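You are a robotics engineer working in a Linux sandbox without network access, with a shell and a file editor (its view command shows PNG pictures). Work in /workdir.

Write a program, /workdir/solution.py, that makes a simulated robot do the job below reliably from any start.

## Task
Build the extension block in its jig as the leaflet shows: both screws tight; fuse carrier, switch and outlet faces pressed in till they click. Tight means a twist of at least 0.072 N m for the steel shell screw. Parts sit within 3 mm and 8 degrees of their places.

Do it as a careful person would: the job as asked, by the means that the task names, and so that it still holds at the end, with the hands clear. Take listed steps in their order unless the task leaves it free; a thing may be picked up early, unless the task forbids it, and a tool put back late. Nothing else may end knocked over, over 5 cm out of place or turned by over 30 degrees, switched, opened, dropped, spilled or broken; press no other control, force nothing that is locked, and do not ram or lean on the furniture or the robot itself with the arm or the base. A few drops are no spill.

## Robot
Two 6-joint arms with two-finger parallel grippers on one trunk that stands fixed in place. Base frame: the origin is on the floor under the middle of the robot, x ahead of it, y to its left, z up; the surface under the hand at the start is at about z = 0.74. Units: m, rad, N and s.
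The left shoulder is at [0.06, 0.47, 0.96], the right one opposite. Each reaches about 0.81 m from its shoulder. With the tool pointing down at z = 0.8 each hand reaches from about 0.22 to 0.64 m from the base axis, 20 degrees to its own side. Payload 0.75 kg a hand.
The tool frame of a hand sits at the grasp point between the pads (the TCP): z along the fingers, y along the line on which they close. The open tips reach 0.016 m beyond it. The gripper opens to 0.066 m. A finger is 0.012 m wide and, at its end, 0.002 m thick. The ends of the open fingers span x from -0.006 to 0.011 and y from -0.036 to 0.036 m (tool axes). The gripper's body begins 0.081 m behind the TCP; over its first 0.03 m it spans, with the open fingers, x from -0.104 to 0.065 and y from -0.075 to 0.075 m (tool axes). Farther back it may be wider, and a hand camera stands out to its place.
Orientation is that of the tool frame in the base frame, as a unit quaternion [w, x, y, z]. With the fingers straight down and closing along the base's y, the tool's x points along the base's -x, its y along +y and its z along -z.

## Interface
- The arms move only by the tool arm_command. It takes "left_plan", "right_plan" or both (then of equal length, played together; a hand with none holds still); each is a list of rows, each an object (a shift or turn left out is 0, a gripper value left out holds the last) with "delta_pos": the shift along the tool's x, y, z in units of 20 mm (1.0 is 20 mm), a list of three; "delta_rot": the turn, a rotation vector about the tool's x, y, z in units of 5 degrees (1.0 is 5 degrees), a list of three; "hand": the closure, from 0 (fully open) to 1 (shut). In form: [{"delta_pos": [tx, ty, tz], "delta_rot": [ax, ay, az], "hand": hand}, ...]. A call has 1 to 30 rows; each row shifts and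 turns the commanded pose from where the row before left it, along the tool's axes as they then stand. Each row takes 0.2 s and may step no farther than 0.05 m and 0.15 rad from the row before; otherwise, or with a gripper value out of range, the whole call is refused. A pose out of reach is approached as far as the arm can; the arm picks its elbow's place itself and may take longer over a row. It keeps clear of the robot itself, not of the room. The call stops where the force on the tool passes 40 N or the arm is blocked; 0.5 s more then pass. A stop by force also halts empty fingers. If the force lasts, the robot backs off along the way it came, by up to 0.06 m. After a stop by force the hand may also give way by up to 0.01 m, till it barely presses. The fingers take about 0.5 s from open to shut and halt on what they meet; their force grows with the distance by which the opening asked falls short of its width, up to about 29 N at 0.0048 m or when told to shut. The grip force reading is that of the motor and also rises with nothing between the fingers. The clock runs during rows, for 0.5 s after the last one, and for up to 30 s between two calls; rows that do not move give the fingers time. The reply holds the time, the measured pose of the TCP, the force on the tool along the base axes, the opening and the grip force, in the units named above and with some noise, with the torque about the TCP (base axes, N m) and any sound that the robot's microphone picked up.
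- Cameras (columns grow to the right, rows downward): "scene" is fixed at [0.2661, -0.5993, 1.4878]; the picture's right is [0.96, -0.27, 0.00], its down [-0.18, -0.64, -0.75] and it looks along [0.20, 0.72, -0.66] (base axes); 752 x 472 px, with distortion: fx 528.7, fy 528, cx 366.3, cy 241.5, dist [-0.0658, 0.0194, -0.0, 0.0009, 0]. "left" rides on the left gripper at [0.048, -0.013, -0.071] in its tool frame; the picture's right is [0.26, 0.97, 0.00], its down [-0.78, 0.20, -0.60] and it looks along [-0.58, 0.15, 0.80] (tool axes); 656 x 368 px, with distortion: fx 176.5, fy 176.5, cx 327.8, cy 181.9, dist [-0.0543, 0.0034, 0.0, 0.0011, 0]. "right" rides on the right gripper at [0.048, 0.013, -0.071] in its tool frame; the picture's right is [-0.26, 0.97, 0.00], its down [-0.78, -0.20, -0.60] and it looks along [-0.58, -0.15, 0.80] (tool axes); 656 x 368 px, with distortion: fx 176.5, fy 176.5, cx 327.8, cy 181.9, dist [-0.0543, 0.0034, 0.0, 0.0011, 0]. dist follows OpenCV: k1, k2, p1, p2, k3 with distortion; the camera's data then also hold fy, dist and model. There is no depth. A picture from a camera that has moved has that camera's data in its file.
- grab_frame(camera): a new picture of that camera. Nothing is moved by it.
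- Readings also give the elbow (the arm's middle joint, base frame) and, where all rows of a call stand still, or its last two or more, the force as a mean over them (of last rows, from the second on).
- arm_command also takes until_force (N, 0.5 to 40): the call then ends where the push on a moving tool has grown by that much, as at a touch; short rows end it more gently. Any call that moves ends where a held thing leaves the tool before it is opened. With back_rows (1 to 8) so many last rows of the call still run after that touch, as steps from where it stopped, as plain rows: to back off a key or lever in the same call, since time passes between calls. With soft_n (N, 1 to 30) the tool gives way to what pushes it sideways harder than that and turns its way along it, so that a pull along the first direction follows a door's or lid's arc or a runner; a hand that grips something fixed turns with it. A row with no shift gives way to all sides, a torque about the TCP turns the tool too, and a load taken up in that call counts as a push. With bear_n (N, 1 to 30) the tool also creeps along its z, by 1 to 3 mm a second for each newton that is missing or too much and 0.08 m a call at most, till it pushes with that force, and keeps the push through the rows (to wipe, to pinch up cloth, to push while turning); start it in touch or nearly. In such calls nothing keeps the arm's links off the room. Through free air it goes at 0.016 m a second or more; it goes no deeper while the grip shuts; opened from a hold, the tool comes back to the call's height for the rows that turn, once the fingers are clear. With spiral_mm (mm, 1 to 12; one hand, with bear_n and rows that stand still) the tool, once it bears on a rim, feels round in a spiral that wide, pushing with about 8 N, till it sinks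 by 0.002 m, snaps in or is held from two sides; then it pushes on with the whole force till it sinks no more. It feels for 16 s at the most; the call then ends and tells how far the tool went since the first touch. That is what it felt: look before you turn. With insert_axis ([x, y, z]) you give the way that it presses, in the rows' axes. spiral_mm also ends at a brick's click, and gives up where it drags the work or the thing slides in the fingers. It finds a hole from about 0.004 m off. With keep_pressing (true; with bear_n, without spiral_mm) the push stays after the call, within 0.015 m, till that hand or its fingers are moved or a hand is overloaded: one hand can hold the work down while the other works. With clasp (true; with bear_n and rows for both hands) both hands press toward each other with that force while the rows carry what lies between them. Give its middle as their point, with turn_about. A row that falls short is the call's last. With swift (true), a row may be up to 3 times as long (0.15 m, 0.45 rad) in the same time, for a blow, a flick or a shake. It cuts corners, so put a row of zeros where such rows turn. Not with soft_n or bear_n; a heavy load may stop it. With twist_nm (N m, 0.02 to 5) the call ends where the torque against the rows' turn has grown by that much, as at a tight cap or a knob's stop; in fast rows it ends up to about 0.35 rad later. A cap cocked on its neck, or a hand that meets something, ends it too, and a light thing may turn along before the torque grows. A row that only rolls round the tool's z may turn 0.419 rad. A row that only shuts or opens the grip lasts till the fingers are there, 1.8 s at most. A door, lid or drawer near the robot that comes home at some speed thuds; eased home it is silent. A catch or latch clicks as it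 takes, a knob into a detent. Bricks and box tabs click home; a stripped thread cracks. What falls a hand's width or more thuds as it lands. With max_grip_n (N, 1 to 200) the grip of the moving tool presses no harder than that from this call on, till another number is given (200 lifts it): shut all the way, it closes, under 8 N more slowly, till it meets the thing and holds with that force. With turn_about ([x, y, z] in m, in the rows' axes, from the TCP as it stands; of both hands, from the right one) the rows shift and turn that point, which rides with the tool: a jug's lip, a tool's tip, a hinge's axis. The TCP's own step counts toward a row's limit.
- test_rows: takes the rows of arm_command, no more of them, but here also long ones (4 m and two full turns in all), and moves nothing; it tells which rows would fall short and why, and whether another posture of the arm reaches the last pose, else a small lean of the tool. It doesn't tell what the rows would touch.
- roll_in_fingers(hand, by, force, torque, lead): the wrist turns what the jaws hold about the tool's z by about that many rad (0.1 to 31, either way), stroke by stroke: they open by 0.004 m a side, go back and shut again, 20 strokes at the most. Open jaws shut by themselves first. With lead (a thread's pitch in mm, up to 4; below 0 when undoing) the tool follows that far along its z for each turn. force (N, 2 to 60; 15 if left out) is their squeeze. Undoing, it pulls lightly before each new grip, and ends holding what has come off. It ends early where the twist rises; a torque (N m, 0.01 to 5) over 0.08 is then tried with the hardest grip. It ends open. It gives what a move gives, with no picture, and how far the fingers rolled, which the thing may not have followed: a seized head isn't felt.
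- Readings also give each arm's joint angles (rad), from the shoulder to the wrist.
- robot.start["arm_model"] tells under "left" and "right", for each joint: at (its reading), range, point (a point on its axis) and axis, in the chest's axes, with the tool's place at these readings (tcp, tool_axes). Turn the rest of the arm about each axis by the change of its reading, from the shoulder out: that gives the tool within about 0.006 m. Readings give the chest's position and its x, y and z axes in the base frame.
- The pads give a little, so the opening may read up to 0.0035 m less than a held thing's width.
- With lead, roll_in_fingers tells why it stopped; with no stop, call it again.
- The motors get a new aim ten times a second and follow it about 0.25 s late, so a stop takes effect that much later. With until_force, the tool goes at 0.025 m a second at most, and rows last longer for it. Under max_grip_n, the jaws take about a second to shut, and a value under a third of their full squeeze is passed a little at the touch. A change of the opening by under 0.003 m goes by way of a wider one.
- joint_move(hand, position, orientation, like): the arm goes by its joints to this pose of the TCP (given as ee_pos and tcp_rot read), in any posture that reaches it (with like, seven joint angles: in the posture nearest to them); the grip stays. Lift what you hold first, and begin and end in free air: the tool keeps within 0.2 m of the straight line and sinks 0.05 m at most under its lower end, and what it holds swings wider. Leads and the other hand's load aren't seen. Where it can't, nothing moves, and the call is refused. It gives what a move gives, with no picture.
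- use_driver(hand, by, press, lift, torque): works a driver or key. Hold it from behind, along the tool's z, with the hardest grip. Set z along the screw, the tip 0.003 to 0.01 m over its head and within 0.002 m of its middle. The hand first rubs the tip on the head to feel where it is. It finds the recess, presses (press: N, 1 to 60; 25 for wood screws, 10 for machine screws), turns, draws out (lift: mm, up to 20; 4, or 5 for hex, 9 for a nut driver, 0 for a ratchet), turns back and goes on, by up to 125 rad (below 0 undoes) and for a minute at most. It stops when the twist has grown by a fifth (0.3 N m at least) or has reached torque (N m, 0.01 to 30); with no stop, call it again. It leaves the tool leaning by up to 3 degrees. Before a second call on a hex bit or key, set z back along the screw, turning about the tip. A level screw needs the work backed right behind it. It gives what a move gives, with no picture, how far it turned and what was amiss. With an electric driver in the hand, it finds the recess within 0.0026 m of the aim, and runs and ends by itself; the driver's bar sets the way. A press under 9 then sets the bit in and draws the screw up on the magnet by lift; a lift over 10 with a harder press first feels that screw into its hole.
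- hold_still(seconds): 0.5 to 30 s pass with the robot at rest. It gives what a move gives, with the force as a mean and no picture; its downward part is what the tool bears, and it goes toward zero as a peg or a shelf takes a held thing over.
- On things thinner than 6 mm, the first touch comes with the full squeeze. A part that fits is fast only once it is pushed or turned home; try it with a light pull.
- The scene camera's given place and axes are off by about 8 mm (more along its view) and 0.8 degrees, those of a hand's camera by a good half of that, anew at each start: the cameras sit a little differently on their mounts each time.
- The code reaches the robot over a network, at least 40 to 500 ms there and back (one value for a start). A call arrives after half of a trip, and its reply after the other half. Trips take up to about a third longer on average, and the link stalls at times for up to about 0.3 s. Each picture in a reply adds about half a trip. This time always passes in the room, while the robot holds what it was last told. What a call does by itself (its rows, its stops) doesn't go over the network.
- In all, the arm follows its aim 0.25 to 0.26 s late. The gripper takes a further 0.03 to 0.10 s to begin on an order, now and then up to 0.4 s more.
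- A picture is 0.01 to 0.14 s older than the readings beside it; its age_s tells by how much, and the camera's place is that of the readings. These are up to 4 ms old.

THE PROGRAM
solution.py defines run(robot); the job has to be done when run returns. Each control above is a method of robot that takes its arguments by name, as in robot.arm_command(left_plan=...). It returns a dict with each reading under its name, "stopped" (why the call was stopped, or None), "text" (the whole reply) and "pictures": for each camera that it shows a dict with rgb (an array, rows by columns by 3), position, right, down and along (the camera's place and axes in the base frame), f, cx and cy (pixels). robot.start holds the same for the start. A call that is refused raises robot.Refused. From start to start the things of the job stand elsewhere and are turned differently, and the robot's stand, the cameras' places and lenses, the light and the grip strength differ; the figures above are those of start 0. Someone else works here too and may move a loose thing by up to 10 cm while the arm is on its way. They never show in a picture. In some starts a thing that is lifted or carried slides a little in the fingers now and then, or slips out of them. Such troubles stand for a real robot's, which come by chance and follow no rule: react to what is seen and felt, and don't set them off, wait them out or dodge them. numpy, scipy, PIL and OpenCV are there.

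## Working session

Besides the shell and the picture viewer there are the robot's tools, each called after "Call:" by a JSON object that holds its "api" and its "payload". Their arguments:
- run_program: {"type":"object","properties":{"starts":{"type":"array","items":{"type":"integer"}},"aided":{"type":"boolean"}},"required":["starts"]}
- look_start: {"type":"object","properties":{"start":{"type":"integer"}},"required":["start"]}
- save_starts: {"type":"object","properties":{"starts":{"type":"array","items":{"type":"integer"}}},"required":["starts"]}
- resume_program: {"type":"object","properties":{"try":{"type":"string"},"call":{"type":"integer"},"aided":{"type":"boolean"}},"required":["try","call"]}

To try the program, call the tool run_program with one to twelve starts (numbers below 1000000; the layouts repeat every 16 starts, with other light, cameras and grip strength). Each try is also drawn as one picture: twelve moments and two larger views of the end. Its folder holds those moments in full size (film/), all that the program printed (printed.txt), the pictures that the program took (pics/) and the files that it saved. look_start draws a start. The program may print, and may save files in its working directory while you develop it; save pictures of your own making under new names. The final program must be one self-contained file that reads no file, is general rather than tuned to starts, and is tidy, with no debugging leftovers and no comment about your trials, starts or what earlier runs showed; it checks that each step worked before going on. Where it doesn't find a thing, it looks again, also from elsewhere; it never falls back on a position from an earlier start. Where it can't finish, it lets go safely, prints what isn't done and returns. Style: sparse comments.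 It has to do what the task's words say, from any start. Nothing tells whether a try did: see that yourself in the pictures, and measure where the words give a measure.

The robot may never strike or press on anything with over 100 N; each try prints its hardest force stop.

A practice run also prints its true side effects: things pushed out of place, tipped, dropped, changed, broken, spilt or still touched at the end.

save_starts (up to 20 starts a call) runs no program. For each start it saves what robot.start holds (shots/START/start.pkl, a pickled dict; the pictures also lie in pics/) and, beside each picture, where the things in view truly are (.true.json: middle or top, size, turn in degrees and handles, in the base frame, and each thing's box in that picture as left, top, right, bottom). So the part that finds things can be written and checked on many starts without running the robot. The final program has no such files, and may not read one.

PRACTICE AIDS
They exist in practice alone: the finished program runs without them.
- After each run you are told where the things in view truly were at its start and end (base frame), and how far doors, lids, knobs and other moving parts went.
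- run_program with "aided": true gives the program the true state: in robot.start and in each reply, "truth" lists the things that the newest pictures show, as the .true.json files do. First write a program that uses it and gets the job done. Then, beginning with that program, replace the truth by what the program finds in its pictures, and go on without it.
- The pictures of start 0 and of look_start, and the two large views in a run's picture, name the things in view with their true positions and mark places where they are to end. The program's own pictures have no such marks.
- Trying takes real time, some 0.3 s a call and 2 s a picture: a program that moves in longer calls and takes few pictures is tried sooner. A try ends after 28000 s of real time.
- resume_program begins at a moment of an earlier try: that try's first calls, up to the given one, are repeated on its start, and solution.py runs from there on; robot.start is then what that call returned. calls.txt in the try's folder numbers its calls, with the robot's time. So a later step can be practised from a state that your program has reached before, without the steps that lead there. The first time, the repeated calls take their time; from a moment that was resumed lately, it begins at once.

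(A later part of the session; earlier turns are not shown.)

```bash
cd /workdir/runs; for s in 1 5 10 3; do echo == $s; cut -c1-150 009_start$s/log.txt | sed 's/  */ /g'; done
```

```text
== 1
board ([0.505, 0.045], -90.0) [[0.55, 0.045, 0.765]]
push
at [ 0.6 -0.3 2.7 -5.3 -9.8 -5.3] [1.9, 0.3, 2.6]
 tug [ 1.3 -1.3 -3. ] lead [-0. -1. -2. 3. 4. -7.] [-5.7, 5.2, 3.0] ([0.505, 0.045], -90.0) 
 tug [ 6.4 -5.4 -3.5] lead [ 1. -2. -2. -4. -0. -7.] [-7.7, 6.6, 4.5] ([0.505, 0.045], -90.0) 
 tug [ 6.7 -5.7 -3.7] lead [ 7. -7. -2. -20. -16. -8.] [-16.0, 13.9, 12.0] ([0.505, 0.045], -90.0) 
 tug [ 7.1 -6. -3.6] lead [ 12. -12. -2. -38. -34. -10.] [-23.0, 20.4, 21.6] ([0.505, 0.045], -90.0) 
 tug [ 6.2 -8.1 -3.1] lead [0. 0. 0. 0. 0. 0.] [2.2, -0.9, 0.4] ([0.509, 0.043], -90.0) stopped in row 3 (left hand): the force on the tool passed its
relaxed [ 5.3 -7.2 -4.9]
board ([0.509, 0.043], -90.0) [[0.553, 0.043, 0.765]]
press drag 0.012
at [ 0.2 -1.8 0.8 -15.4 -4.2 11. ] [-6.4, 4.9, 3.0]
[-12.4, 8.0, 21.1]
 tug [-0.3 0.1 0.1] lead [ -7. -0. -11. 20. 18. -9.] [2.2, 0.3, 15.9] ([0.509, 0.043], -90.0) 
 tug [-1. 0.3 0.7] lead [-13. 4. -12. 33. 39. -9.] [10.2, -4.5, 10.1] ([0.509, 0.043], -90.0) 
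 tug [-7. 2.7 0.5] lead [-14. 5. -12. 31. 43. -6.] [11.2, -5.7, 8.7] ([0.509, 0.043], -90.0) 
 tug [-13.3 5.8 0.4] lead [-14. 7. -12. 34. 43. -6.] [10.6, -5.3, 9.1] ([0.509, 0.043], -90.0) 
 tug [-20.2 9.1 0.4] lead [-14. 8. -12. 34. 46. -3.] [9.1, -6.2, 10.5] ([0.509, 0.043], -90.0) 
 tug [-27.2 13. 0.8] lead [-13. 10. -12. 34. 46. -0.] [8.4, -6.6, 10.5] ([0.509, 0.043], -90.0) 
relaxed [-24.9 11.4 0.7]
board ([0.509, 0.043], -90.0) [[0.553, 0.043, 0.765]]
press drag 0.028
at [ 1.6 -0.4 0.1 -7.3 -1. 2.3] [-6.1, 4.8, 2.4]
[-2.2, 0.1, 1.7]
 tug [-3.3 2. -0.1] lead [-4. 2. 0. 4. 7. 0.] [7.9, -5.4, -0.9] ([0.509, 0.043], -90.0) 
 tug [-10.9 5.6 -0. ] lead [-3. 2. 0. 6. 6. 2.] [7.9, -4.5, 0.0] ([0.509, 0.043], -90.0) 
 tug [-18.2 9.5 -0.2] lead [-3. 2. 0. 6. 6. 2.] [7.3, -4.8, -0.7] ([0.509, 0.043], -90.0) 
 tug [-25.2 13.4 -0. ] lead [-2. 2. 0. 6. 3. 4.] [7.3, -6.7, -0.9] ([0.509, 0.043], -90.0) 
relaxed [-24.7 14.3 0.1]
board ([0.509, 0.043], -90.0) [[0.553, 0.043, 0.765]]
joint_move [-1.8 -0.3 -2.1 8. 2. 0. ] 0.9000000000000057 None
 then [-2.8 0.3 -4.3 10. 8. 0. ]
joint_move [-6.8 1.7 -5.7 16. 22. 2. ] 0.8000000000000114 None
 then [-5.8 0.9 -5.8 10. 18. 2. ]
joint_move [-7.4 2.7 -6.3 12. 22. 2. ] 0.8000000000000114 None
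 then [-7. 2.5 -6.3 10. 22. 2. ]
== 5
board ([0.505, 0.045], -90.0) [[0.55, 0.045, 0.765]]
nest grip
(np.float32(0.020138605), 0, -5)
at [ 1. 0.4 0.7 6.8 -0. 4.1] [1.5, 1.9, 3.3]
0.0278
 tug [-0.3 -0.3 -0.1] lead [ -6. -9. -6. -27. 17. -4.] [18.7, 12.0, 2.1] ([0.505, 0.045], -90.0) 
 tug [-5.9 -2.7 0.3] lead [ -8. -8. -6. -34. 25. 4.] [19.5, 13.6, 1.2] ([0.501, 0.043], -91.0) 
 tug [-11.9 -5.4 0.1] lead [-10. -7. -6. -36. 26. 7.] [20.2, 13.9, 0.4] ([0.497, 0.04], -91.0) 
 tug [-17.5 -7.7 0.2] lead [-13. -6. -6. -35. 26. 13.] [21.1, 12.8, 0.7] ([0.494, 0.038], -92.0) 
 tug [-24. -10.2 0.1] lead [-15. -3. -6. -33. 27. 18.] [19.9, 13.3, -0.5] ([0.49, 0.036], -93.0) 
 tug [-30.6 -12.4 0.4] lead [-16. -1. -6. -31. 28. 24.] [19.9, 11.9, 0.2] ([0.485, 0.034], -93.0) 
 tug [-37.6 -14.5 0.3] lead [-18. 2. -6. -31. 31. 29.] [19.3, 11.2, 0.4] ([0.481, 0.032], -94.0) 
 tug [-43.5 -16.2 0.6] lead [-20. 4. -6. -32. 30. 32.] [20.4, 9.9, 0.6] ([0.477, 0.031], -95.0) 
 tug [-51. -17.4 0.5] lead [-21. 6. -6. -27. 30. 38.] [18.6, 9.3, 1.2] ([0.473, 0.029], -96.0) 
 tug [-58. -19. 0.7] lead [-23. 7. -6. -28. 32. 44.] [19.7, 8.5, 1.1] ([0.468, 0.028], -96.0) 
 tug [-64.5 -19.9 0.6] lead [-24. 8. -6. -28. 32. 45.] [19.8, 8.0, 1.6] ([0.464, 0.027], -97.0) 
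 tug [-68.5 -20.6 0.7] lead [-26. 8. -6. -29. 33. 48.] [20.2, 8.1, 1.5] ([0.461, 0.026], -98.0) 
relaxed [-68.2 -20.7 0.5]
board ([0.461, 0.026], -98.0) [[0.506, 0.021, 0.765]]
rear hook
(0.020999999999999998, 120, -5)
at [ 5.3 -0.9 2.3 -5.3 -7.4 3.5] [-4.3, 1.0, 2.9]
 tug [-4.4 1.8 -5.3] lead [-4. 3. 3. 8. 3. -3.] [20.2, -7.4, -2.4] ([0.461, 0.026], -98.0) 
 tug [-9.4 3.9 -3.5] lead [-7. -0. 2. 9. 10. -4.] [19.9, -6.7, -2.1] ([0.459, 0.027], -97.0) 
 tug [-14.2 6.2 -2. ] lead [-10. -6. 0. 9. 13. -13.] [20.9, -5.8, -1.1] ([0.457, 0.027], -97.0) 
 tug [-19. 7.1 -0.8] lead [-13. -12. -1. 8. 17. -23.] [20.6, -4.6, -0.5] ([0.455, 0.027], -96.0) 
 tug [-23.1 7.4 1. ] lead [-17. -18. -3. 4. 23. -29.] [21.2, -1.3, -0.1] ([0.453, 0.027], -96.0) 
 tug [-28.4 7.2 2.3] lead [-20. -23. -4. 1. 26. -36.] [20.8, -2.3, -0.1] ([0.451, 0.027], -96.0) 
 tug [-34.4 4.6 2.5] lead [-22. -26. -4. -0. 26. -42.] [21.1, -0.5, 0.6] ([0.448, 0.026], -95.0) 
 tug [-42. 0.6 2.4] lead [-22. -26. -4. -2. 25. -42.] [20.7, -0.4, 0.6] ([0.444, 0.025], -94.0) 
 tug [-51.3 -2.7 2.4] lead [-21. -23. -4. 2. 24. -38.] [18.9, -1.4, 0.2] ([0.439, 0.024], -93.0) 
 tug [-59.9 -4.5 2.7] lead [-20. -19. -4. 3. 27. -34.] [18.6, -2.2, 0.3] ([0.434, 0.023], -92.0) 
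 tug [-69.5 -3.9 2.6] lead [-19. -16. -4. 5. 25. -29.] [19.1, -2.9, -0.2] ([0.428, 0.023], -91.0) 
relaxed [-68. -4.8 3. ]
board ([0.428, 0.023], -91.0) [[0.474, 0.022, 0.765]]
== 10
board ([0.505, 0.045], -90.0) [[0.55, 0.045, 0.765]]
block grip
(0.013999999999999999, 90, -40)
at [ 1.8 4.2 10.9 16.6 -13.2 12.3] [-7.4, -6.7, 12.7]
0.0068
 tug [-2.4 -2.8 -0.3] lead [-5. 1. 0. -1. 2. 8.] [5.6, 6.5, -2.3] ([0.505, 0.045], -90.0) 
 tug [-8.8 -5.3 -0.2] lead [-7. 3. 0. 2. 4. 12.] [6.6, 5.6, -1.3] ([0.505, 0.045], -90.0) 
 tug [-22. -5.1 -5.2] lead [-2. 2. 5. 2. -2. 11.] [5.9, 6.7, -4.7] ([0.505, 0.045], -90.0) 
 tug [-28.3 -9.1 -6.1] lead [-3. 3. 6. 4. -2. 12.] [6.1, 7.2, -6.2] ([0.505, 0.045], -90.0) 
 tug [-37.3 -10.2 -5.8] lead [-2. 3. 6. 1. -2. 9.] [4.7, 6.7, -5.2] ([0.505, 0.045], -90.0) 
 tug [-45.3 -12.9 -5.1] lead [-2. 3. 5. 0. -2. 11.] [5.9, 6.1, -5.7] ([0.505, 0.045], -90.0) 
 tug [-53.1 -14.1 -5.7] lead [-2. 2. 5. 1. -2. 9.] [4.7, 7.4, -5.7] ([0.505, 0.045], -90.0) 
 tug [-59.5 -17.5 -4.8] lead [-3. 3. 4. 0. -2. 11.] [4.9, 7.5, -4.6] ([0.505, 0.045], -90.0) 
 tug [-66.9 -18.5 -5.6] lead [-3. 2. 5. 1. 0. 9.] [4.6, 6.9, -5.5] ([0.505, 0.045], -90.0) 
 tug [-70.7 -20.4 -5. ] lead [-3. 2. 5. 1. 0. 9.] [5.1, 7.5, -5.8] ([0.505, 0.045], -90.0) 
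relaxed [-70.3 -18.3 -4.7]
board ([0.505, 0.045], -90.0) [[0.55, 0.045, 0.765]]
stop grip
(np.float32(0.008999978), 90, 0)
at [ -0.3 -1.8 4.1 -17. 1.9 -1.8] [2.1, -1.9, 3.7]
0.0267
 tug [-0.4 0.3 -0. ] lead [ -4. 18. -10. 39. 31. 12.] [20.1, -15.7, 2.5] ([0.505, 0.047], -90.0) 
 tug [-5.8 3.6 -0.1] lead [ -7. 17. -10. 43. 31. 11.] [21.5, -16.8, 2.1] ([0.5, 0.05], -89.0) 
 tug [-11.6 7.1 -0.1] lead [ -9. 15. -10. 45. 33. 3.] [20.7, -15.0, 0.6] ([0.496, 0.053], -89.0) 
 tug [-17.9 10.6 0.1] lead [-11. 12. -10. 43. 33. -3.] [20.8, -13.3, 1.5] ([0.491, 0.056], -88.0) 
 tug [-23.9 13.4 0. ] lead [-14. 8. -10. 43. 35. -11.] [22.2, -13.2, 1.1] ([0.487, 0.058], -87.0) 
 tug [-30.3 15.9 0.3] lead [-16. 4. -11. 41. 37. -19.] [22.2, -12.6, 0.0] ([0.482, 0.06], -86.0) 
 tug [-36. 18. 0.1] lead [-19. 1. -11. 37. 38. -25.] [22.0, -11.2, 1.6] ([0.478, 0.062], -86.0) 
 tug [-43.3 20.3 0.1] lead [-21. -4. -11. 33. 38. -33.] [22.2, -9.5, 2.3] ([0.473, 0.064], -85.0) 
 tug [-49.5 21.3 -0.4] lead [-24. -6. -10. 33. 40. -37.] [22.6, -8.8, 0.6] ([0.469, 0.065], -84.0) 
 tug [-57.9 22.3 -0.8] lead [-24. -8. -10. 27. 36. -39.] [20.4, -7.0, 1.2] ([0.464, 0.065], -83.0) 
relaxed [-57.7 22.3 -0.8]
board ([0.464, 0.064], -83.0) [[0.508, 0.069, 0.765]]
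== 3
board ([0.555, -0.055], -90.0) [[0.6, -0.055, 0.765]]
nest grip
(np.float32(0.020138605), 0, -5)
at [-0.6 -0.6 0.1 -0. 1.7 -5.5] [-3.8, -1.2, 3.0]
0.0278
 tug [-0.4 -0.3 -0.1] lead [ -8. -6. -6. -19. 25. -3.] [19.9, 10.0, 2.2] ([0.555, -0.055], -90.0) 
 tug [-6.6 -2.1 0.1] lead [ -9. -7. -6. -23. 30. 6.] [20.9, 11.2, -0.3] ([0.552, -0.056], -91.0) 
 tug [-13.1 -4.4 -0.1] lead [-10. -7. -6. -26. 31. 15.] [22.1, 11.4, -0.1] ([0.547, -0.059], -91.0) 
 tug [-19.3 -6.4 -0. ] lead [-12. -6. -6. -27. 32. 21.] [22.3, 10.9, 0.3] ([0.543, -0.061], -92.0) 
 tug [-25.8 -8.9 -0.3] lead [-13. -5. -6. -29. 34. 23.] [22.7, 10.8, 0.1] ([0.539, -0.063], -93.0) 
 tug [-33.9 -11.1 -0.2] lead [-13. -4. -6. -27. 33. 29.] [21.0, 9.9, 0.4] ([0.533, -0.065], -94.0) 
 tug [-41.8 -13.6 -0.3] lead [-13. -3. -6. -27. 33. 32.] [20.7, 9.5, 0.2] ([0.528, -0.068], -95.0) 
 tug [-48.4 -15.2 -0.6] lead [-14. -2. -6. -24. 33. 32.] [20.7, 8.9, -0.7] ([0.524, -0.07], -95.0) 
 tug [-57.1 -17. -0.5] lead [-13. -2. -6. -24. 33. 35.] [20.6, 9.0, -0.4] ([0.518, -0.072], -96.0) 
 tug [-64.3 -18.5 -0.6] lead [-14. -2. -6. -27. 36. 37.] [19.4, 8.7, -0.1] ([0.513, -0.074], -97.0) 
 tug [-70.1 -20. -0.7] lead [-14. -2. -6. -27. 33. 37.] [20.4, 8.8, 0.5] ([0.509, -0.075], -97.0) 
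relaxed [-69.9 -19.9 -0.8]
board ([0.509, -0.075], -98.0) [[0.554, -0.081, 0.765]]
rear hook
```

```bash
cd /workdir; ls; ls src dev runs; wc -l src/*.py dev/*.py
```

```text
dev
pics
runs
shots
solution.py
src
start0
v
dev:
C25.pkl
S7_0.pkl
S7_11.pkl
S7_2.pkl
S7_3.pkl
S7_7.pkl
S7_9.pkl
V1.pkl
V_005_start13.pkl
V_005_start14.pkl
V_005_start2.pkl
V_006_start9.pkl
__pycache__
a1.py
a2.py
a3.py
a4.py
a5.py
a6.py
a7.py
a8.py
a9.py
aid.py
ba.py
build.py
c1.py
cam.py
dbg.py
dry.py
exp1.py
exp2.py
exp3.py
f1.py
f2.py
f3.py
f4.py
fitlib.py
g1.py
g2.py
g3.py
k1.py
k2.py
k3.py
k4.py
k5.py
k6.py
kin.py
lib.py
models.py
mont.py
o1.txt
o2.txt
rec.py
s1.py
t1.py
t2.py
t3.py
t4.out
t4.py

runs:
002_start1
003_start0
004_start14
004_start9
005_start13
005_start14
005_start2
006_start0
006_start14
006_start2
006_start9
007_start0
007_start11
007_start2
007_start3
007_start7
007_start9
008_start0
008_start1
008_start10
008_start11
008_start2
008_start3
008_start5
008_start9
009_start1
009_start10
009_start3
009_start5

src:
00_geometry.py
10_shapes.py
15_parts.py
20_vision.py
30_room.py
40_arm.py
50_survey.py
   131 src/00_geometry.py
   130 src/10_shapes.py
    17 src/15_parts.py
   183 src/20_vision.py
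    70 src/30_room.py
   188 src/40_arm.py
   181 src/50_survey.py
     8 dev/a1.py
     4 dev/a2.py
    11 dev/a3.py
     4 dev/a4.py
     6 dev/a5.py
     7 dev/a6.py
     9 dev/a7.py
    16 dev/a8.py
     5 dev/a9.py
    27 dev/aid.py
    62 dev/ba.py
     6 dev/build.py
    33 dev/c1.py
    21 dev/cam.py
    31 dev/dbg.py
    36 dev/dry.py
    12 dev/exp1.py
    46 dev/exp2.py
    54 dev/exp3.py
    56 dev/f1.py
    15 dev/f2.py
     6 dev/f3.py
    11 dev/f4.py
   152 dev/fitlib.py
    23 dev/g1.py
    14 dev/g2.py
    16 dev/g3.py
    21 dev/k1.py
    17 dev/k2.py
    25 dev/k3.py
     9 dev/k4.py
    25 dev/k5.py
     8 dev/k6.py
    86 dev/kin.py
   898 dev/lib.py
    18 dev/models.py
    19 dev/mont.py
    35 dev/rec.py
    13 dev/s1.py
    14 dev/t1.py
    16 dev/t2.py
     4 dev/t3.py
    21 dev/t4.py
  2820 total
```

```bash
cd /workdir/src; cat 00_geometry.py 10_shapes.py 15_parts.py
```

```text
"""Builds the extension block: finds the parts, pulls the jig within reach, assembles, pushes the jig back."""
import itertools
from types import SimpleNamespace as Record

import cv2
import numpy as np
from scipy.optimize import least_squares
from scipy.spatial import ConvexHull

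MM = 1e-3
DEG = np.pi / 180
X, Y, Z = np.eye(3)


# ---------------------------------------------------------------- geometry

def rot(vector):
    return cv2.Rodrigues(np.array(vector, float))[0]


def rotvec(R):
    return cv2.Rodrigues(np.ascontiguousarray(R[:3, :3]))[0].ravel()


def pose(R=None, p=(0, 0, 0)):
    T = np.eye(4)
    T[:3, 3] = p
    if R is not None:
        T[:3, :3] = R
    return T


def at(x=0, y=0, z=0, yaw=0):
    return pose(rot(Z * yaw), np.array([x, y, z]) * MM)


def inv(T):
    return pose(T[:3, :3].T, -T[:3, :3].T @ T[:3, 3])


def apply(T, points):
    return np.asarray(points) @ T[:3, :3].T + T[:3, 3]


def shifted(T, shift):
    return pose(T[:3, :3], T[:3, 3] + shift)


def nudged(T, step, pivot=None):
    """T shifted by step[:3] and turned by step[3:] about the pivot, all in the outer frame's axes."""
    R = rot(step[3:])
    pivot = T[:3, 3] if pivot is None else pivot
    return pose(R @ T[:3, :3], pivot + R @ (T[:3, 3] - pivot) + step[:3])


def gap(A, B):
    """The step that takes A to B."""
    return np.r_[B[:3, 3] - A[:3, 3], rotvec(B[:3, :3] @ A[:3, :3].T)]


def norm(v):
    return np.linalg.norm(v, axis=-1)


def unit(v):
    return v / (np.linalg.norm(v, axis=-1, keepdims=True) + 1e-12)


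def wrap(angle):
    return (angle + np.pi) % (2 * np.pi) - np.pi


def yaw_of(T):
    return np.arctan2(T[1, 0], T[0, 0])


def level(angle):
    return np.array([np.cos(angle), np.sin(angle), 0])


def downward(yaw, pitch=0, lean=0):
    """Tool axes with the camera's side toward yaw; a positive pitch lowers the camera's side."""
    return rot(Z * yaw) @ np.diag([1., -1, -1]) @ rot(X * lean) @ rot(-Y * pitch)


# ---------------------------------------------------------------- arm kinematics

SHOULDER = {'left': np.array([.06, .47, .96]), 'right': np.array([.06, -.47, .96])}
UPPER_ARM, FOREARM, HAND = np.array([.06, 0, .3]), .3, .19975
LOWEST = np.array([-2.9, -1.7, .5, -2.9, .3, -2.95])
HIGHEST = np.array([2.9, 1.18, 2.9, 2.9, 2.12, 2.95])


def chain(side, q):
    """Tool pose, elbow, wrist and joint axes."""
    waist = rot(Z * q[0])
    elbow = SHOULDER[side] + waist @ rot(Y * q[1]) @ UPPER_ARM
    forearm = waist @ rot(Y * (q[1] + q[2])) @ rot(Z * q[3])
    wrist = elbow + FOREARM * forearm[:, 2]
    R = forearm @ rot(Y * q[4]) @ rot(Z * q[5])
    axes = np.array([Z, waist[:, 1], waist[:, 1], forearm[:, 2], forearm[:, 1], R[:, 2]])
    return pose(R, wrist + HAND * R[:, 2]), elbow, wrist, axes


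def forward(side, q):
    return chain(side, q)[0]


def jacobian(side, q, point):
    _, elbow, wrist, axes = chain(side, q)
    origins = np.array([SHOULDER[side], SHOULDER[side], elbow, wrist, wrist, wrist])
    return np.c_[np.cross(axes, point - origins), axes].T


def inverse(side, T):
    """Joint angles for a tool pose; beyond reach the elbow comes out straight."""
    w = T[:3, 3] - HAND * T[:3, 2] - SHOULDER[side]
    length, crank = norm(UPPER_ARM), np.arctan2(UPPER_ARM[0], UPPER_ARM[2])
    bend = np.arccos(np.clip((w @ w - length ** 2 - FOREARM ** 2) / (2 * length * FOREARM), -1, 1))
    waist = np.arctan2(w[1], w[0])
    lift = (np.arctan2(np.hypot(w[0], w[1]), w[2]) - crank
            - np.arctan2(FOREARM * np.sin(bend), length + FOREARM * np.cos(bend)))
    M = (rot(Z * waist) @ rot(Y * (lift + bend + crank))).T @ T[:3, :3]
    return np.array([waist, lift, bend + crank, np.arctan2(M[1, 2], M[0, 2]),
                     np.arccos(np.clip(M[2, 2], -1, 1)), np.arctan2(M[2, 1], -M[2, 0])])


def allowed(q):
    return bool(np.all(q > LOWEST) and np.all(q < HIGHEST))


# ---------------------------------------------------------------- shapes (mm)

def box(x, y, width, depth, bottom, top):
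    return np.array(list(itertools.product((x - width / 2, x + width / 2), (y - depth / 2, y + depth / 2),
                                           (bottom, top))), float)


def slab(width, depth, radius, bottom, top):
    arc = np.linspace(0, np.pi / 2, 4)
    return np.array([[i * (width / 2 - radius + radius * np.cos(a)), j * (depth / 2 - radius + radius * np.sin(a)), z]
                     for i in (-1, 1) for j in (-1, 1) for a in arc for z in (bottom, top)])


def lathe(*profile, x=0, sides=12):
    angles = np.arange(sides) * 2 * np.pi / sides
    return np.array([[x + r * np.cos(a), r * np.sin(a), z] for a in angles for r, z in profile])


def walls(x, width, depth, thick, bottom, top):
    return ([box(x + s * (width + thick) / 2, 0, thick, depth + 2 * thick, bottom, top) for s in (-1, 1)]
            + [box(x, s * (depth + thick) / 2, width, thick, bottom, top) for s in (-1, 1)])


def outline(x, y, width, depth, z):
    corners = box(x, y, width, depth, z, z)[[0, 2, 6, 4]]
    return [(corners[k - 1], corners[k]) for k in range(4)]


class Shape:
    """The first convex solid less the cuts, plus the other solids; marks are lines drawn on it."""

    def __init__(self, solids, cuts=(), marks=(), step=1.5):
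        self.solids, self.cuts = solids, len(cuts)
        self.corners = np.vstack(solids) * MM
        planes, self.first, lines = [], [], []
        for k, points in enumerate([solids[0], *cuts, *solids[1:]]):
            hull = ConvexHull(points * MM)
            eq = hull.equations
            self.first.append(len(planes))
            planes += list(eq[np.unique(np.round(eq, 6) + 0., axis=0, return_index=True)[1]])
            for i, neighbours in enumerate(hull.neighbors):
                for corner, j in enumerate(neighbours):
                    if j > i and eq[i, :3] @ eq[j, :3] < .9999:
                        lines.append((*hull.points[np.delete(hull.simplices[i], corner)], k))
        lines += [(a * MM, b * MM, -1) for a, b in marks]
        self.planes = np.array(planes)
        self.owner = np.repeat(np.arange(len(self.first)), np.diff(self.first + [len(planes)]))
        samples = []
        for a, b, k in lines:
            n = int(np.clip(norm(b - a) / (step * MM), 1, 100))
            samples += [np.r_[a + (b - a) * (i + .5) / n, (b - a) / n, k] for i in range(n)]
        samples = np.array(samples)
        self.points, self.spans, self.is_mark = samples[:, :3], samples[:, 3:6], samples[:, 6] < 0

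    def cast(self, origin, rays):
        """Distance (9 where nothing is hit), surface normal and solid along each ray."""
        slope = (rays @ self.planes[:, :3].T).astype(np.float32)
        slope[slope == 0] = 1e-12
        t = -(self.planes[:, :3] @ origin + self.planes[:, 3]).astype(np.float32) / slope
        enter = np.maximum.reduceat(np.where(slope < 0, t, -9), self.first, axis=1)
        leave = np.minimum.reduceat(np.where(slope > 0, t, 9), self.first, axis=1)
        n, row = self.cuts + 1, np.arange(len(rays))
        through = np.zeros(len(rays), int)
        for _ in range(min(self.cuts, 3)):
            exits = np.where((enter[:, 1:n] < enter[:, :1] + 2e-6) & (leave[:, 1:n] > enter[:, :1]), leave[:, 1:n], -9)
            cut = exits.argmax(1)
            inside = exits[row, cut] > 0
            enter[inside, 0], through[inside] = exits[row, cut][inside], cut[inside] + 1
        enter[(enter > leave - 2e-6) | (enter < 0)] = 9
        enter[:, 1:n] = 9
        solid = enter.argmin(1)
        depth = enter[row, solid]
        solid = np.where(solid == 0, through, solid)
        face = np.where(self.owner == solid[:, None], np.abs(t - depth[:, None]), 99).argmin(1)
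        normal = self.planes[face, :3] * np.where((solid > 0) & (solid < n), -1, 1)[:, None]
        return depth, normal, np.where(depth < 9, solid, -1)

    def edges(self, T, view):
        """The edge samples that the view shows; each one's side vector points to the farther surface."""
        i = np.flatnonzero(view.sees(apply(T, self.points)))
        origin = apply(inv(T), view.T[:3, 3])
        distance = norm(self.points[i] - origin)
        ray = unit(self.points[i] - origin)
        side = np.cross(ray, unit(self.spans[i]))
        across, side = norm(side), unit(side)
        a, b = (self.cast(origin, ray + s * side * 4e-5 / distance[:, None]) for s in (1, -1))
        swap = a[0] < b[0]
        jump = np.abs(a[0] - b[0]) > 8e-4
        keep = ((np.abs(np.minimum(a[0], b[0]) - distance) < 6e-4) & (across > .15)
                & (jump | ((a[1] * b[1]).sum(1) < .8) | self.is_mark[i]))
        outer = np.maximum(a[0], b[0]) > 8
        far_up = (np.where(swap, b[1][:, 2], a[1][:, 2]) > .9) & ~outer
        near_up = np.where(swap, a[1][:, 2], b[1][:, 2]) > .9
        shade = np.where(near_up & (~far_up | jump), -1, np.where(far_up & ~near_up & ~jump, 1, 0))
        return Record(points=self.points[i][keep], spans=self.spans[i][keep], outer=outer[keep], shade=shade[keep],
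                      side=(side * np.where(swap, -1, 1)[:, None])[keep], mark=self.is_mark[i][keep])


# The jig's frame: origin under the middle of the lower shell, x toward the cord, y away from the robot.
FLOOR, RIM, LID = 2.6, 16, 30
SCREW_X, FACE_X, FUSE_X, SWITCH_X, SLEEVE_X, STRIP_X, STRIP_Y = (-100, 79), (-72, -37, -2), 28, 56, 97, -37, 9.5
MAT = (0, -45, 526, 240)
BOARD_THICKNESS = 12
STOPS = [box(s * 115.5, 0, 10, 28, 0, 6) for s in (-1, 1)] + [box(0, s * 33.5, 100, 10, 0, 6) for s in (-1, 1)]
FIXTURES = ([box(187, -33, 30, 26, 0, 6), box(172, -100, 56, 22, 0, 12), box(237, -107, 30, 30, 0, 58)]
            + [box(-205 + x, y, 10, 16, 0, 6) for x in (-40, 40) for y in (0, 40)])
LOWER_SOLIDS = ([slab(220, 56, 6, 0, RIM)]
                + [wall for x in SCREW_X for wall in walls(x, 4.8, 4.8, 2.6, FLOOR, 26.6)]
                + walls(FUSE_X, 12.8, 28.8, 2.4, FLOOR, 9.6) + walls(SWITCH_X, 20.8, 26.8, 2.4, FLOOR, 9.6)
                + walls(SLEEVE_X, 14.6, 18.8, 2.4, FLOOR, 7)
                + [box(x, a * STRIP_Y + b * 2.55, 4.6, 2.3, FLOOR, 9) for x in (-82, -51, -21, 8)
                   for a in (-1, 1) for b in (-1, 1)]
                + [box(a * 94, b * 23.3, 8, 2.4, FLOOR, 20) for a in (-1, 1) for b in (-1, 1)])
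LOWER_CUTS = [slab(214, 50, 3, FLOOR, RIM), box(108.5, 0, 3, 13, 12, RIM)]
LOWER = Shape(LOWER_SOLIDS, LOWER_CUTS, step=2.5)
MAT_SHAPE = Shape([box(*MAT, -.01, 0)], step=5)

# A finger in the tool's axes, from its pad's plane outward; the lines are its outline as the hand's camera sees it.
FINGER = [np.array([[-1.3, 0, 16], [8, 0, 16], [8.3, 2.4, 16], [-1.3, 2.4, 16], [-29, 7.7, -60], [24, 7.7, -60],
                    [19, 25, -35], [-19, 25, -35], [24, 26, -60], [-29, 26, -60]]),
          np.array([[x, y, z] for y in (7, 26) for x, z in ((18, -38), (27, -46), (28, -56), (22, -85),
                                                            (-24, -85), (-24, -45))])]
FINGER_LINES = [((-3.7, .7, 9.4), (-24, 6.4, -46.7), 14, 1), ((1.5, 0, 16), (5.2, 0, 16), 3, -1),
                ((9.4, 4.9, 10.5), (17, 21.7, -27.7), 12, -1)]


def on_finger(points, sign, width):
    return np.asarray(points, float) * [1, sign, 1] + [0, sign * width / MM / 2, 0]


def along_x(points, z):
    return points[:, [2, 1, 0]] + [0, 0, z]


# Each part's frame: origin under its middle, axes as the jig's when it is in place.
STRIP = Shape([box(0, 0, 96, 2, 0, 13)] + [box(x, 0, 8, 4, 12, 19) for x in (-35, 0, 35)])
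FUSE = Shape([box(0, 0, 12, 28, 0, 30)], marks=outline(0, 0, 4, 20, 30))
SWITCH = Shape([box(0, 0, 20, 26, 0, 29), box(0, 0, 15, 21, 29, 32)])
SLEEVE = Shape([box(0, 0, 14, 18, 0, 20), along_x(lathe((6, 7), (4.5, 24)), 13)])
FACE = Shape([slab(31, 39, 3, 7, 12), box(0, 0, 25, 31, 0, 7)])
SCREW = Shape([lathe((4.5, 16), (4.5, 20)), lathe((2, 0), (2, 16))], step=1)
UPPER = Shape([slab(220, 56, 6, 0, 14)],
              [slab(214, 50, 3, 0, 11.4)] + [box(x, 0, 26, 32, 11, 14) for x in FACE_X]
              + [box(FUSE_X, 0, 13, 29, 11, 14), box(SWITCH_X, 0, 21, 27, 11, 14)]
              + [lathe((2.4, 11), (2.4, 14), x=x) for x in SCREW_X], step=2)
```

```bash
cd /workdir/src; cat 20_vision.py 30_room.py
```

```text
# ---------------------------------------------------------------- pictures

class View:
    """One picture, with the camera's pose T and a mask of what the fingers hide."""

    def __init__(self, picture, T):
        self.rgb, self.T = picture['rgb'], T
        self.K = np.array([[picture['f'], 0, picture['cx']], [0, picture['fy'], picture['cy']], [0, 0, 1]])
        self.dist = np.array(picture['dist'], float)
        self.mask = np.zeros(self.rgb.shape[:2], bool)
        self.cache = {}

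    def project(self, points):
        c = (np.asarray(points) - self.T[:3, 3]) @ self.T[:3, :3]
        depth = np.maximum(c[..., 2], .3 * norm(c))
        x, y = c[..., 0] / depth, c[..., 1] / depth
        r = x * x + y * y
        k1, k2, p1, p2, k3 = self.dist
        g = 1 + r * (k1 + r * (k2 + r * k3))
        return np.stack([self.K[0, 0] * (x * g + 2 * p1 * x * y + p2 * (r + 2 * x * x)) + self.K[0, 2],
                         self.K[1, 1] * (y * g + p1 * (r + 2 * y * y) + 2 * p2 * x * y) + self.K[1, 2]], -1)

    def rays(self, pixels):
        flat = cv2.undistortPointsIter(np.array(pixels, float).reshape(-1, 1, 2), self.K, self.dist, None, None,
                                       (3, 20, 1e-7)).reshape(-1, 2)
        return unit(np.c_[flat, np.ones(len(flat))] @ self.T[:3, :3].T)

    def sees(self, points):
        offset = np.asarray(points) - self.T[:3, 3]
        uv = self.project(points)
        inner = np.clip(uv, 3, np.array(self.mask.shape[::-1]) - 4)
        index = inner.round().astype(int)
        return ((offset @ self.T[:3, 2] > .33 * norm(offset)) & (uv == inner).all(-1)
                & ~self.mask[index[..., 1], index[..., 0]])

    def channel(self, name):
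        if name not in self.cache:
            self.cache[name] = CHANNELS[name](self).astype(np.float32)
        return self.cache[name]

    def gradient(self, name, blur):
        if (name, blur) not in self.cache:
            image = cv2.GaussianBlur(self.channel(name), (0, 0), blur)
            self.cache[name, blur] = [np.atleast_3d(g) * blur for g in np.gradient(image, axis=(1, 0))]
        return self.cache[name, blur]


def greenness(view):
    rgb = cv2.GaussianBlur(view.rgb.astype(np.float32), (0, 0), .8)
    return np.clip((rgb[..., 1] - rgb[..., 0]) / (rgb[..., 1] + rgb[..., 0] + 20), -.1, .12) * 2


CHANNELS = {
    'colour': lambda view: np.sqrt(view.rgb / np.float32(255) + .02),
    'log': lambda view: np.log(view.rgb.mean(2) + 60),
    'green': greenness,
}


def sample(image, uv, how=cv2.INTER_CUBIC):
    uv = uv.astype(np.float32)
    return cv2.remap(image, uv[..., 0], uv[..., 1], how, borderMode=cv2.BORDER_REPLICATE)


def edge_peaks(image, uv, normal, span, polarity):
    """Offsets and strengths of the edges met along each normal; a known polarity damps the others."""
    steps = np.arange(-span - 1, span + 1.01, .5)
    line = uv[:, None] + steps[None, :, None] * normal[:, None]
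    along = normal[:, None, ::-1] * [1, -1]
    profile = np.atleast_3d(sum(sample(image, line + k * along) for k in (-1, 0, 1)) / 3)
    change = profile[:, 2:] - profile[:, :-2]
    g = np.sqrt((change ** 2).mean(2)) * np.where(change.mean(2) * polarity[:, None] < 0, .15, 1)
    before, middle, after = g[:, :-2], g[:, 1:-1], g[:, 2:]
    peak = (middle >= before) & (middle > after)
    return steps[2:-2] + peak * .25 * (after - before) / np.maximum(2 * middle - after - before, 1e-6), middle * peak


def edge_terms(view, T, edges, span, channel, polar):
    """For each edge sample: how the pose moves it in the picture, the peaks near it, and its weight."""
    points = apply(T, edges.points)
    uv = view.project(points)
    slope = np.stack([view.project(points + 1e-5 * axis) - uv for axis in (X, Y, Z)], 1) * 1e5
    along = np.einsum('nk,nkj->nj', edges.spans @ T[:3, :3].T, slope)
    normal = unit(along[:, ::-1] * [1, -1])
    push = np.einsum('nkj,nj->nk', slope, normal)
    sign = np.where((push * (edges.side @ T[:3, :3].T)).sum(1) < 0, -1, 1)[:, None]
    offsets, strengths = edge_peaks(view.channel(channel), uv, normal * sign, span, edges.shade * polar)
    return np.c_[push, np.cross(points - T[:3, 3], push)] * sign, offsets, strengths, np.minimum(norm(along) / 3, 1)


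def pull_to_edges(terms, span, prior, moved):
    """The step that best takes the samples to their peaks, its certainty, and each sample's support."""
    J, offsets, strengths, length = (np.concatenate(part) for part in zip(*terms))
    appeal = strengths ** 2.5 / (strengths ** 2 + .03 ** 2)
    step = np.zeros(len(prior))
    for scale in np.geomspace(span * .7, max(.4, span * .25), 6):
        pull = appeal * np.exp(-.5 * ((offsets - (J @ step)[:, None]) / scale) ** 2)
        total = pull.sum(1)
        support = length * total / (total + .08)
        weighted = J * (support / (3 * scale ** 2))[:, None]
        info = weighted.T @ J
        step = np.linalg.solve(info + prior, weighted.T @ ((pull * offsets).sum(1) / (total + 1e-9)) - prior @ moved)
    return step, Record(info=info, score=support.sum() / length.sum(), count=length.sum())


def certainty(spread, axes=np.eye(3)):
    """spread: a pose's doubt in mm and degrees along the axes."""
    frame = np.kron(np.eye(2), axes)
    return frame @ np.diag(1 / (np.array(spread) * np.repeat([MM, DEG], 3)) ** 2) @ frame.T


def fit(shape, T, views, spread, spans=(5, 3, 2, 1.5), axes=np.eye(3), channel='colour', polar=False):
    """Moves the shape onto the pictures' edges."""
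    start, result = T, Record(T=T, score=0, info=np.zeros((6, 6)), count=0)
    for k, span in enumerate(spans):
        if k % 3 == 0:
            seen = [(view, edges) for view in views for edges in [shape.edges(T, view)] if len(edges.points) > 5]
        if seen:
            terms = [edge_terms(view, T, edges, span, channel, polar) for view, edges in seen]
            step, result = pull_to_edges(terms, span, certainty(spread, axes), gap(start, T))
            result.T = T = nudged(T, step)
    return result


def lattice(reach, step):
    return np.array(list(itertools.product(*[np.arange(-(r // step), r // step + 1) * step for r in reach]))) * MM


def edge_match(shape, T, views, shifts, blur=1., channel='colour', polar=False, most=120):
    """How well the shape's edges lie on the pictures' edges, for each of the shifts."""
    total, weight = np.zeros(len(shifts)), 1e-9
    for view in views:
        edges = shape.edges(T, view)
        if len(edges.points) < 6:
            continue
        few = slice(None, None, 1 + len(edges.points) // most)
        points = apply(T, edges.points[few])
        uv = view.project(points)
        along = view.project(points + edges.spans[few] @ T[:3, :3].T) - uv
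        length = norm(along) * few.step
        normal = unit(along[:, ::-1] * [1, -1])
        aside = view.project(points + .1 * MM * unit(edges.side[few]) @ T[:3, :3].T) - uv
        nx, ny = (normal * np.sign((aside * normal).sum(1))[:, None]).T[..., None].astype(np.float32)
        moved = view.project((points + shifts[:, None]).astype(np.float32))
        gx, gy = (np.atleast_3d(sample(g, moved, cv2.INTER_LINEAR)) for g in view.gradient(channel, blur))
        across, aslant = gx * nx + gy * ny, gx * ny - gy * nx
        strength = np.maximum(np.sqrt((across ** 2).mean(2)) - np.sqrt((aslant ** 2).mean(2)), 0)
        if polar:
            strength *= across.mean(2) * edges.shade[few] >= 0
        total += strength / (strength + .015) @ length
        weight += length.sum()
    return total / weight


class FingerOutline:
    def __init__(self, width):
        rows = [np.c_[np.linspace(a, b, n), np.tile(np.r_[unit(b - a) * 4, np.cross(Y, unit(b - a)) * turn], (n, 1))]
                for sign in (-1, 1) for *ends, n, turn in FINGER_LINES for a, b in [on_finger(ends, sign, width)]]
        self.rows = np.vstack(rows) * MM

    def edges(self, T, view):
        rows = self.rows[view.sees(apply(T, self.rows[:, :3]))]
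        return Record(points=rows[:, :3], spans=rows[:, 3:6], side=rows[:, 6:], shade=np.ones(len(rows)))


def find_mount(views, width):
    """Where the camera truly sits on the hand, from the fingers' outline; the views hold its given place."""
    fingers, shifts = FingerOutline(width), lattice((13, 13, 13), 1.5)
    match = edge_match(fingers, np.eye(4), views, shifts, 2., 'log', True) - (norm(shifts) / .08) ** 2
    found = fit(fingers, pose(p=shifts[match.argmax()]), views, (3, 3, 3, .3, .3, .3), (6, 4, 3, 2, 2), channel='log',
                polar=True)
    return inv(found.T) @ views[0].T, found.score


def hand_mask(view, mount, width):
    fingers = Shape([on_finger(solid, sign, width) for sign in (-1, 1) for solid in FINGER], step=100)
    rows, columns = view.mask.shape
    pixels = np.mgrid[1.5:rows:4, 1.5:columns:4][::-1].reshape(2, -1).T
    hit = fingers.cast(mount[:3, 3], view.rays(pixels) @ view.T[:3, :3] @ mount[:3, :3].T)[0] < 9
    soft = cv2.resize(hit.reshape(rows // 4, columns // 4).astype(np.float32), (columns, rows))
    return cv2.GaussianBlur(soft, (0, 0), 2.5) > .1


# ---------------------------------------------------------------- what the arms must keep clear of

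def fill(x, y, z, step):
    """Points over the surface of a box given by its three ranges."""
    axes = [np.linspace(a, b, 1 + int(np.ceil((b - a) / step))) for a, b in (x, y, z)]
    points = np.array(list(itertools.product(*axes)))
    return points[((points == points.min(0)) | (points == points.max(0))).any(1)]


def finger_points():
    points = []
    for back in (0, 3, 7, 12, 18, 26, 36, 48, 62, 78):
        slope = min(back, 72)
        points += list(fill((-1.3 - .36 * slope, 8.3 + .26 * slope), (.1 * slope, min(2.4 + .44 * slope, 26)),
                            (16 - back, 16 - back), 5 + back / 4))
    return np.array(points)


FINGER_POINTS = finger_points()
HAND_POINTS = np.vstack([fill((-26, 26), (-62, 62), (-100, -84), 18), fill((30, 60), (-22, 22), (-100, -76), 16),
                         fill((-104, -62), (-19, 19), (-125, -96), 14), fill((-60, 28), (-26, 26), (-150, -105), 24)])


def hand_points(width, load=None):
    points = [on_finger(FINGER_POINTS, sign, width) * MM for sign in (-1, 1)] + [HAND_POINTS * MM]
    return np.vstack(points + ([] if load is None else [load]))


def block(frame, x, y, z, radius=0, name=''):
    """A box given by its ranges in the frame (mm), grown by the radius."""
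    low, high = np.array([x, y, z], float).T
    return Record(T=frame @ pose(p=(low + high) / 2 * MM), half=(high - low) / 2 * MM, radius=radius * MM, name=name)


def around(frame, points, name=''):
    return block(frame, *zip(points.min(0), points.max(0)), name=name)


def driver(frame, x, y):
    return [block(frame, (x, x), (y, y), (122, 196), 17, 'driver'), block(frame, (x, x), (y, y), (58, 120), 4, 'driver'),
            around(frame, box(x, y, 30, 30, 0, 58), 'driver')]


class Obstacles:
    def __init__(self, blocks):
        self.blocks = blocks
        self.R = np.hstack([b.T[:3, :3] for b in blocks]).astype(np.float32)
        self.origin = np.hstack([b.T[:3, 3] @ b.T[:3, :3] for b in blocks]).astype(np.float32)
        self.half = np.hstack([b.half for b in blocks]).astype(np.float32)
        self.radius = np.array([b.radius for b in blocks], np.float32)

    def distances(self, points):
        """From each point to each block; below zero inside."""
        d = (np.abs(points.astype(np.float32) @ self.R - self.origin) - self.half).reshape(len(points), -1, 3)
        outside = np.maximum(d, 0)
        inside = np.minimum(np.maximum(np.maximum(d[..., 0], d[..., 1]), d[..., 2]), 0)
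        return np.sqrt(np.einsum('nbk,nbk->nb', outside, outside)) + inside - self.radius

    def arm_clearance(self, side, q, points):
        T, elbow, wrist, _ = chain(side, q)
        links = np.vstack([np.linspace(elbow, wrist, 13), np.linspace(wrist, wrist + .06 * T[:3, 2], 4)])
        return min(self.distances(apply(T, points)).min(), self.distances(links).min() - .033)

    def hide(self, eye, points):
        """Whether a block stands between the eye and each point."""
        steps = np.linspace(.12, .9, 14)[:, None, None]
        between = (points + (eye - points) * steps).reshape(-1, 3)
        return (self.distances(between).min(1) < 0).reshape(len(steps), -1).any(0)
```

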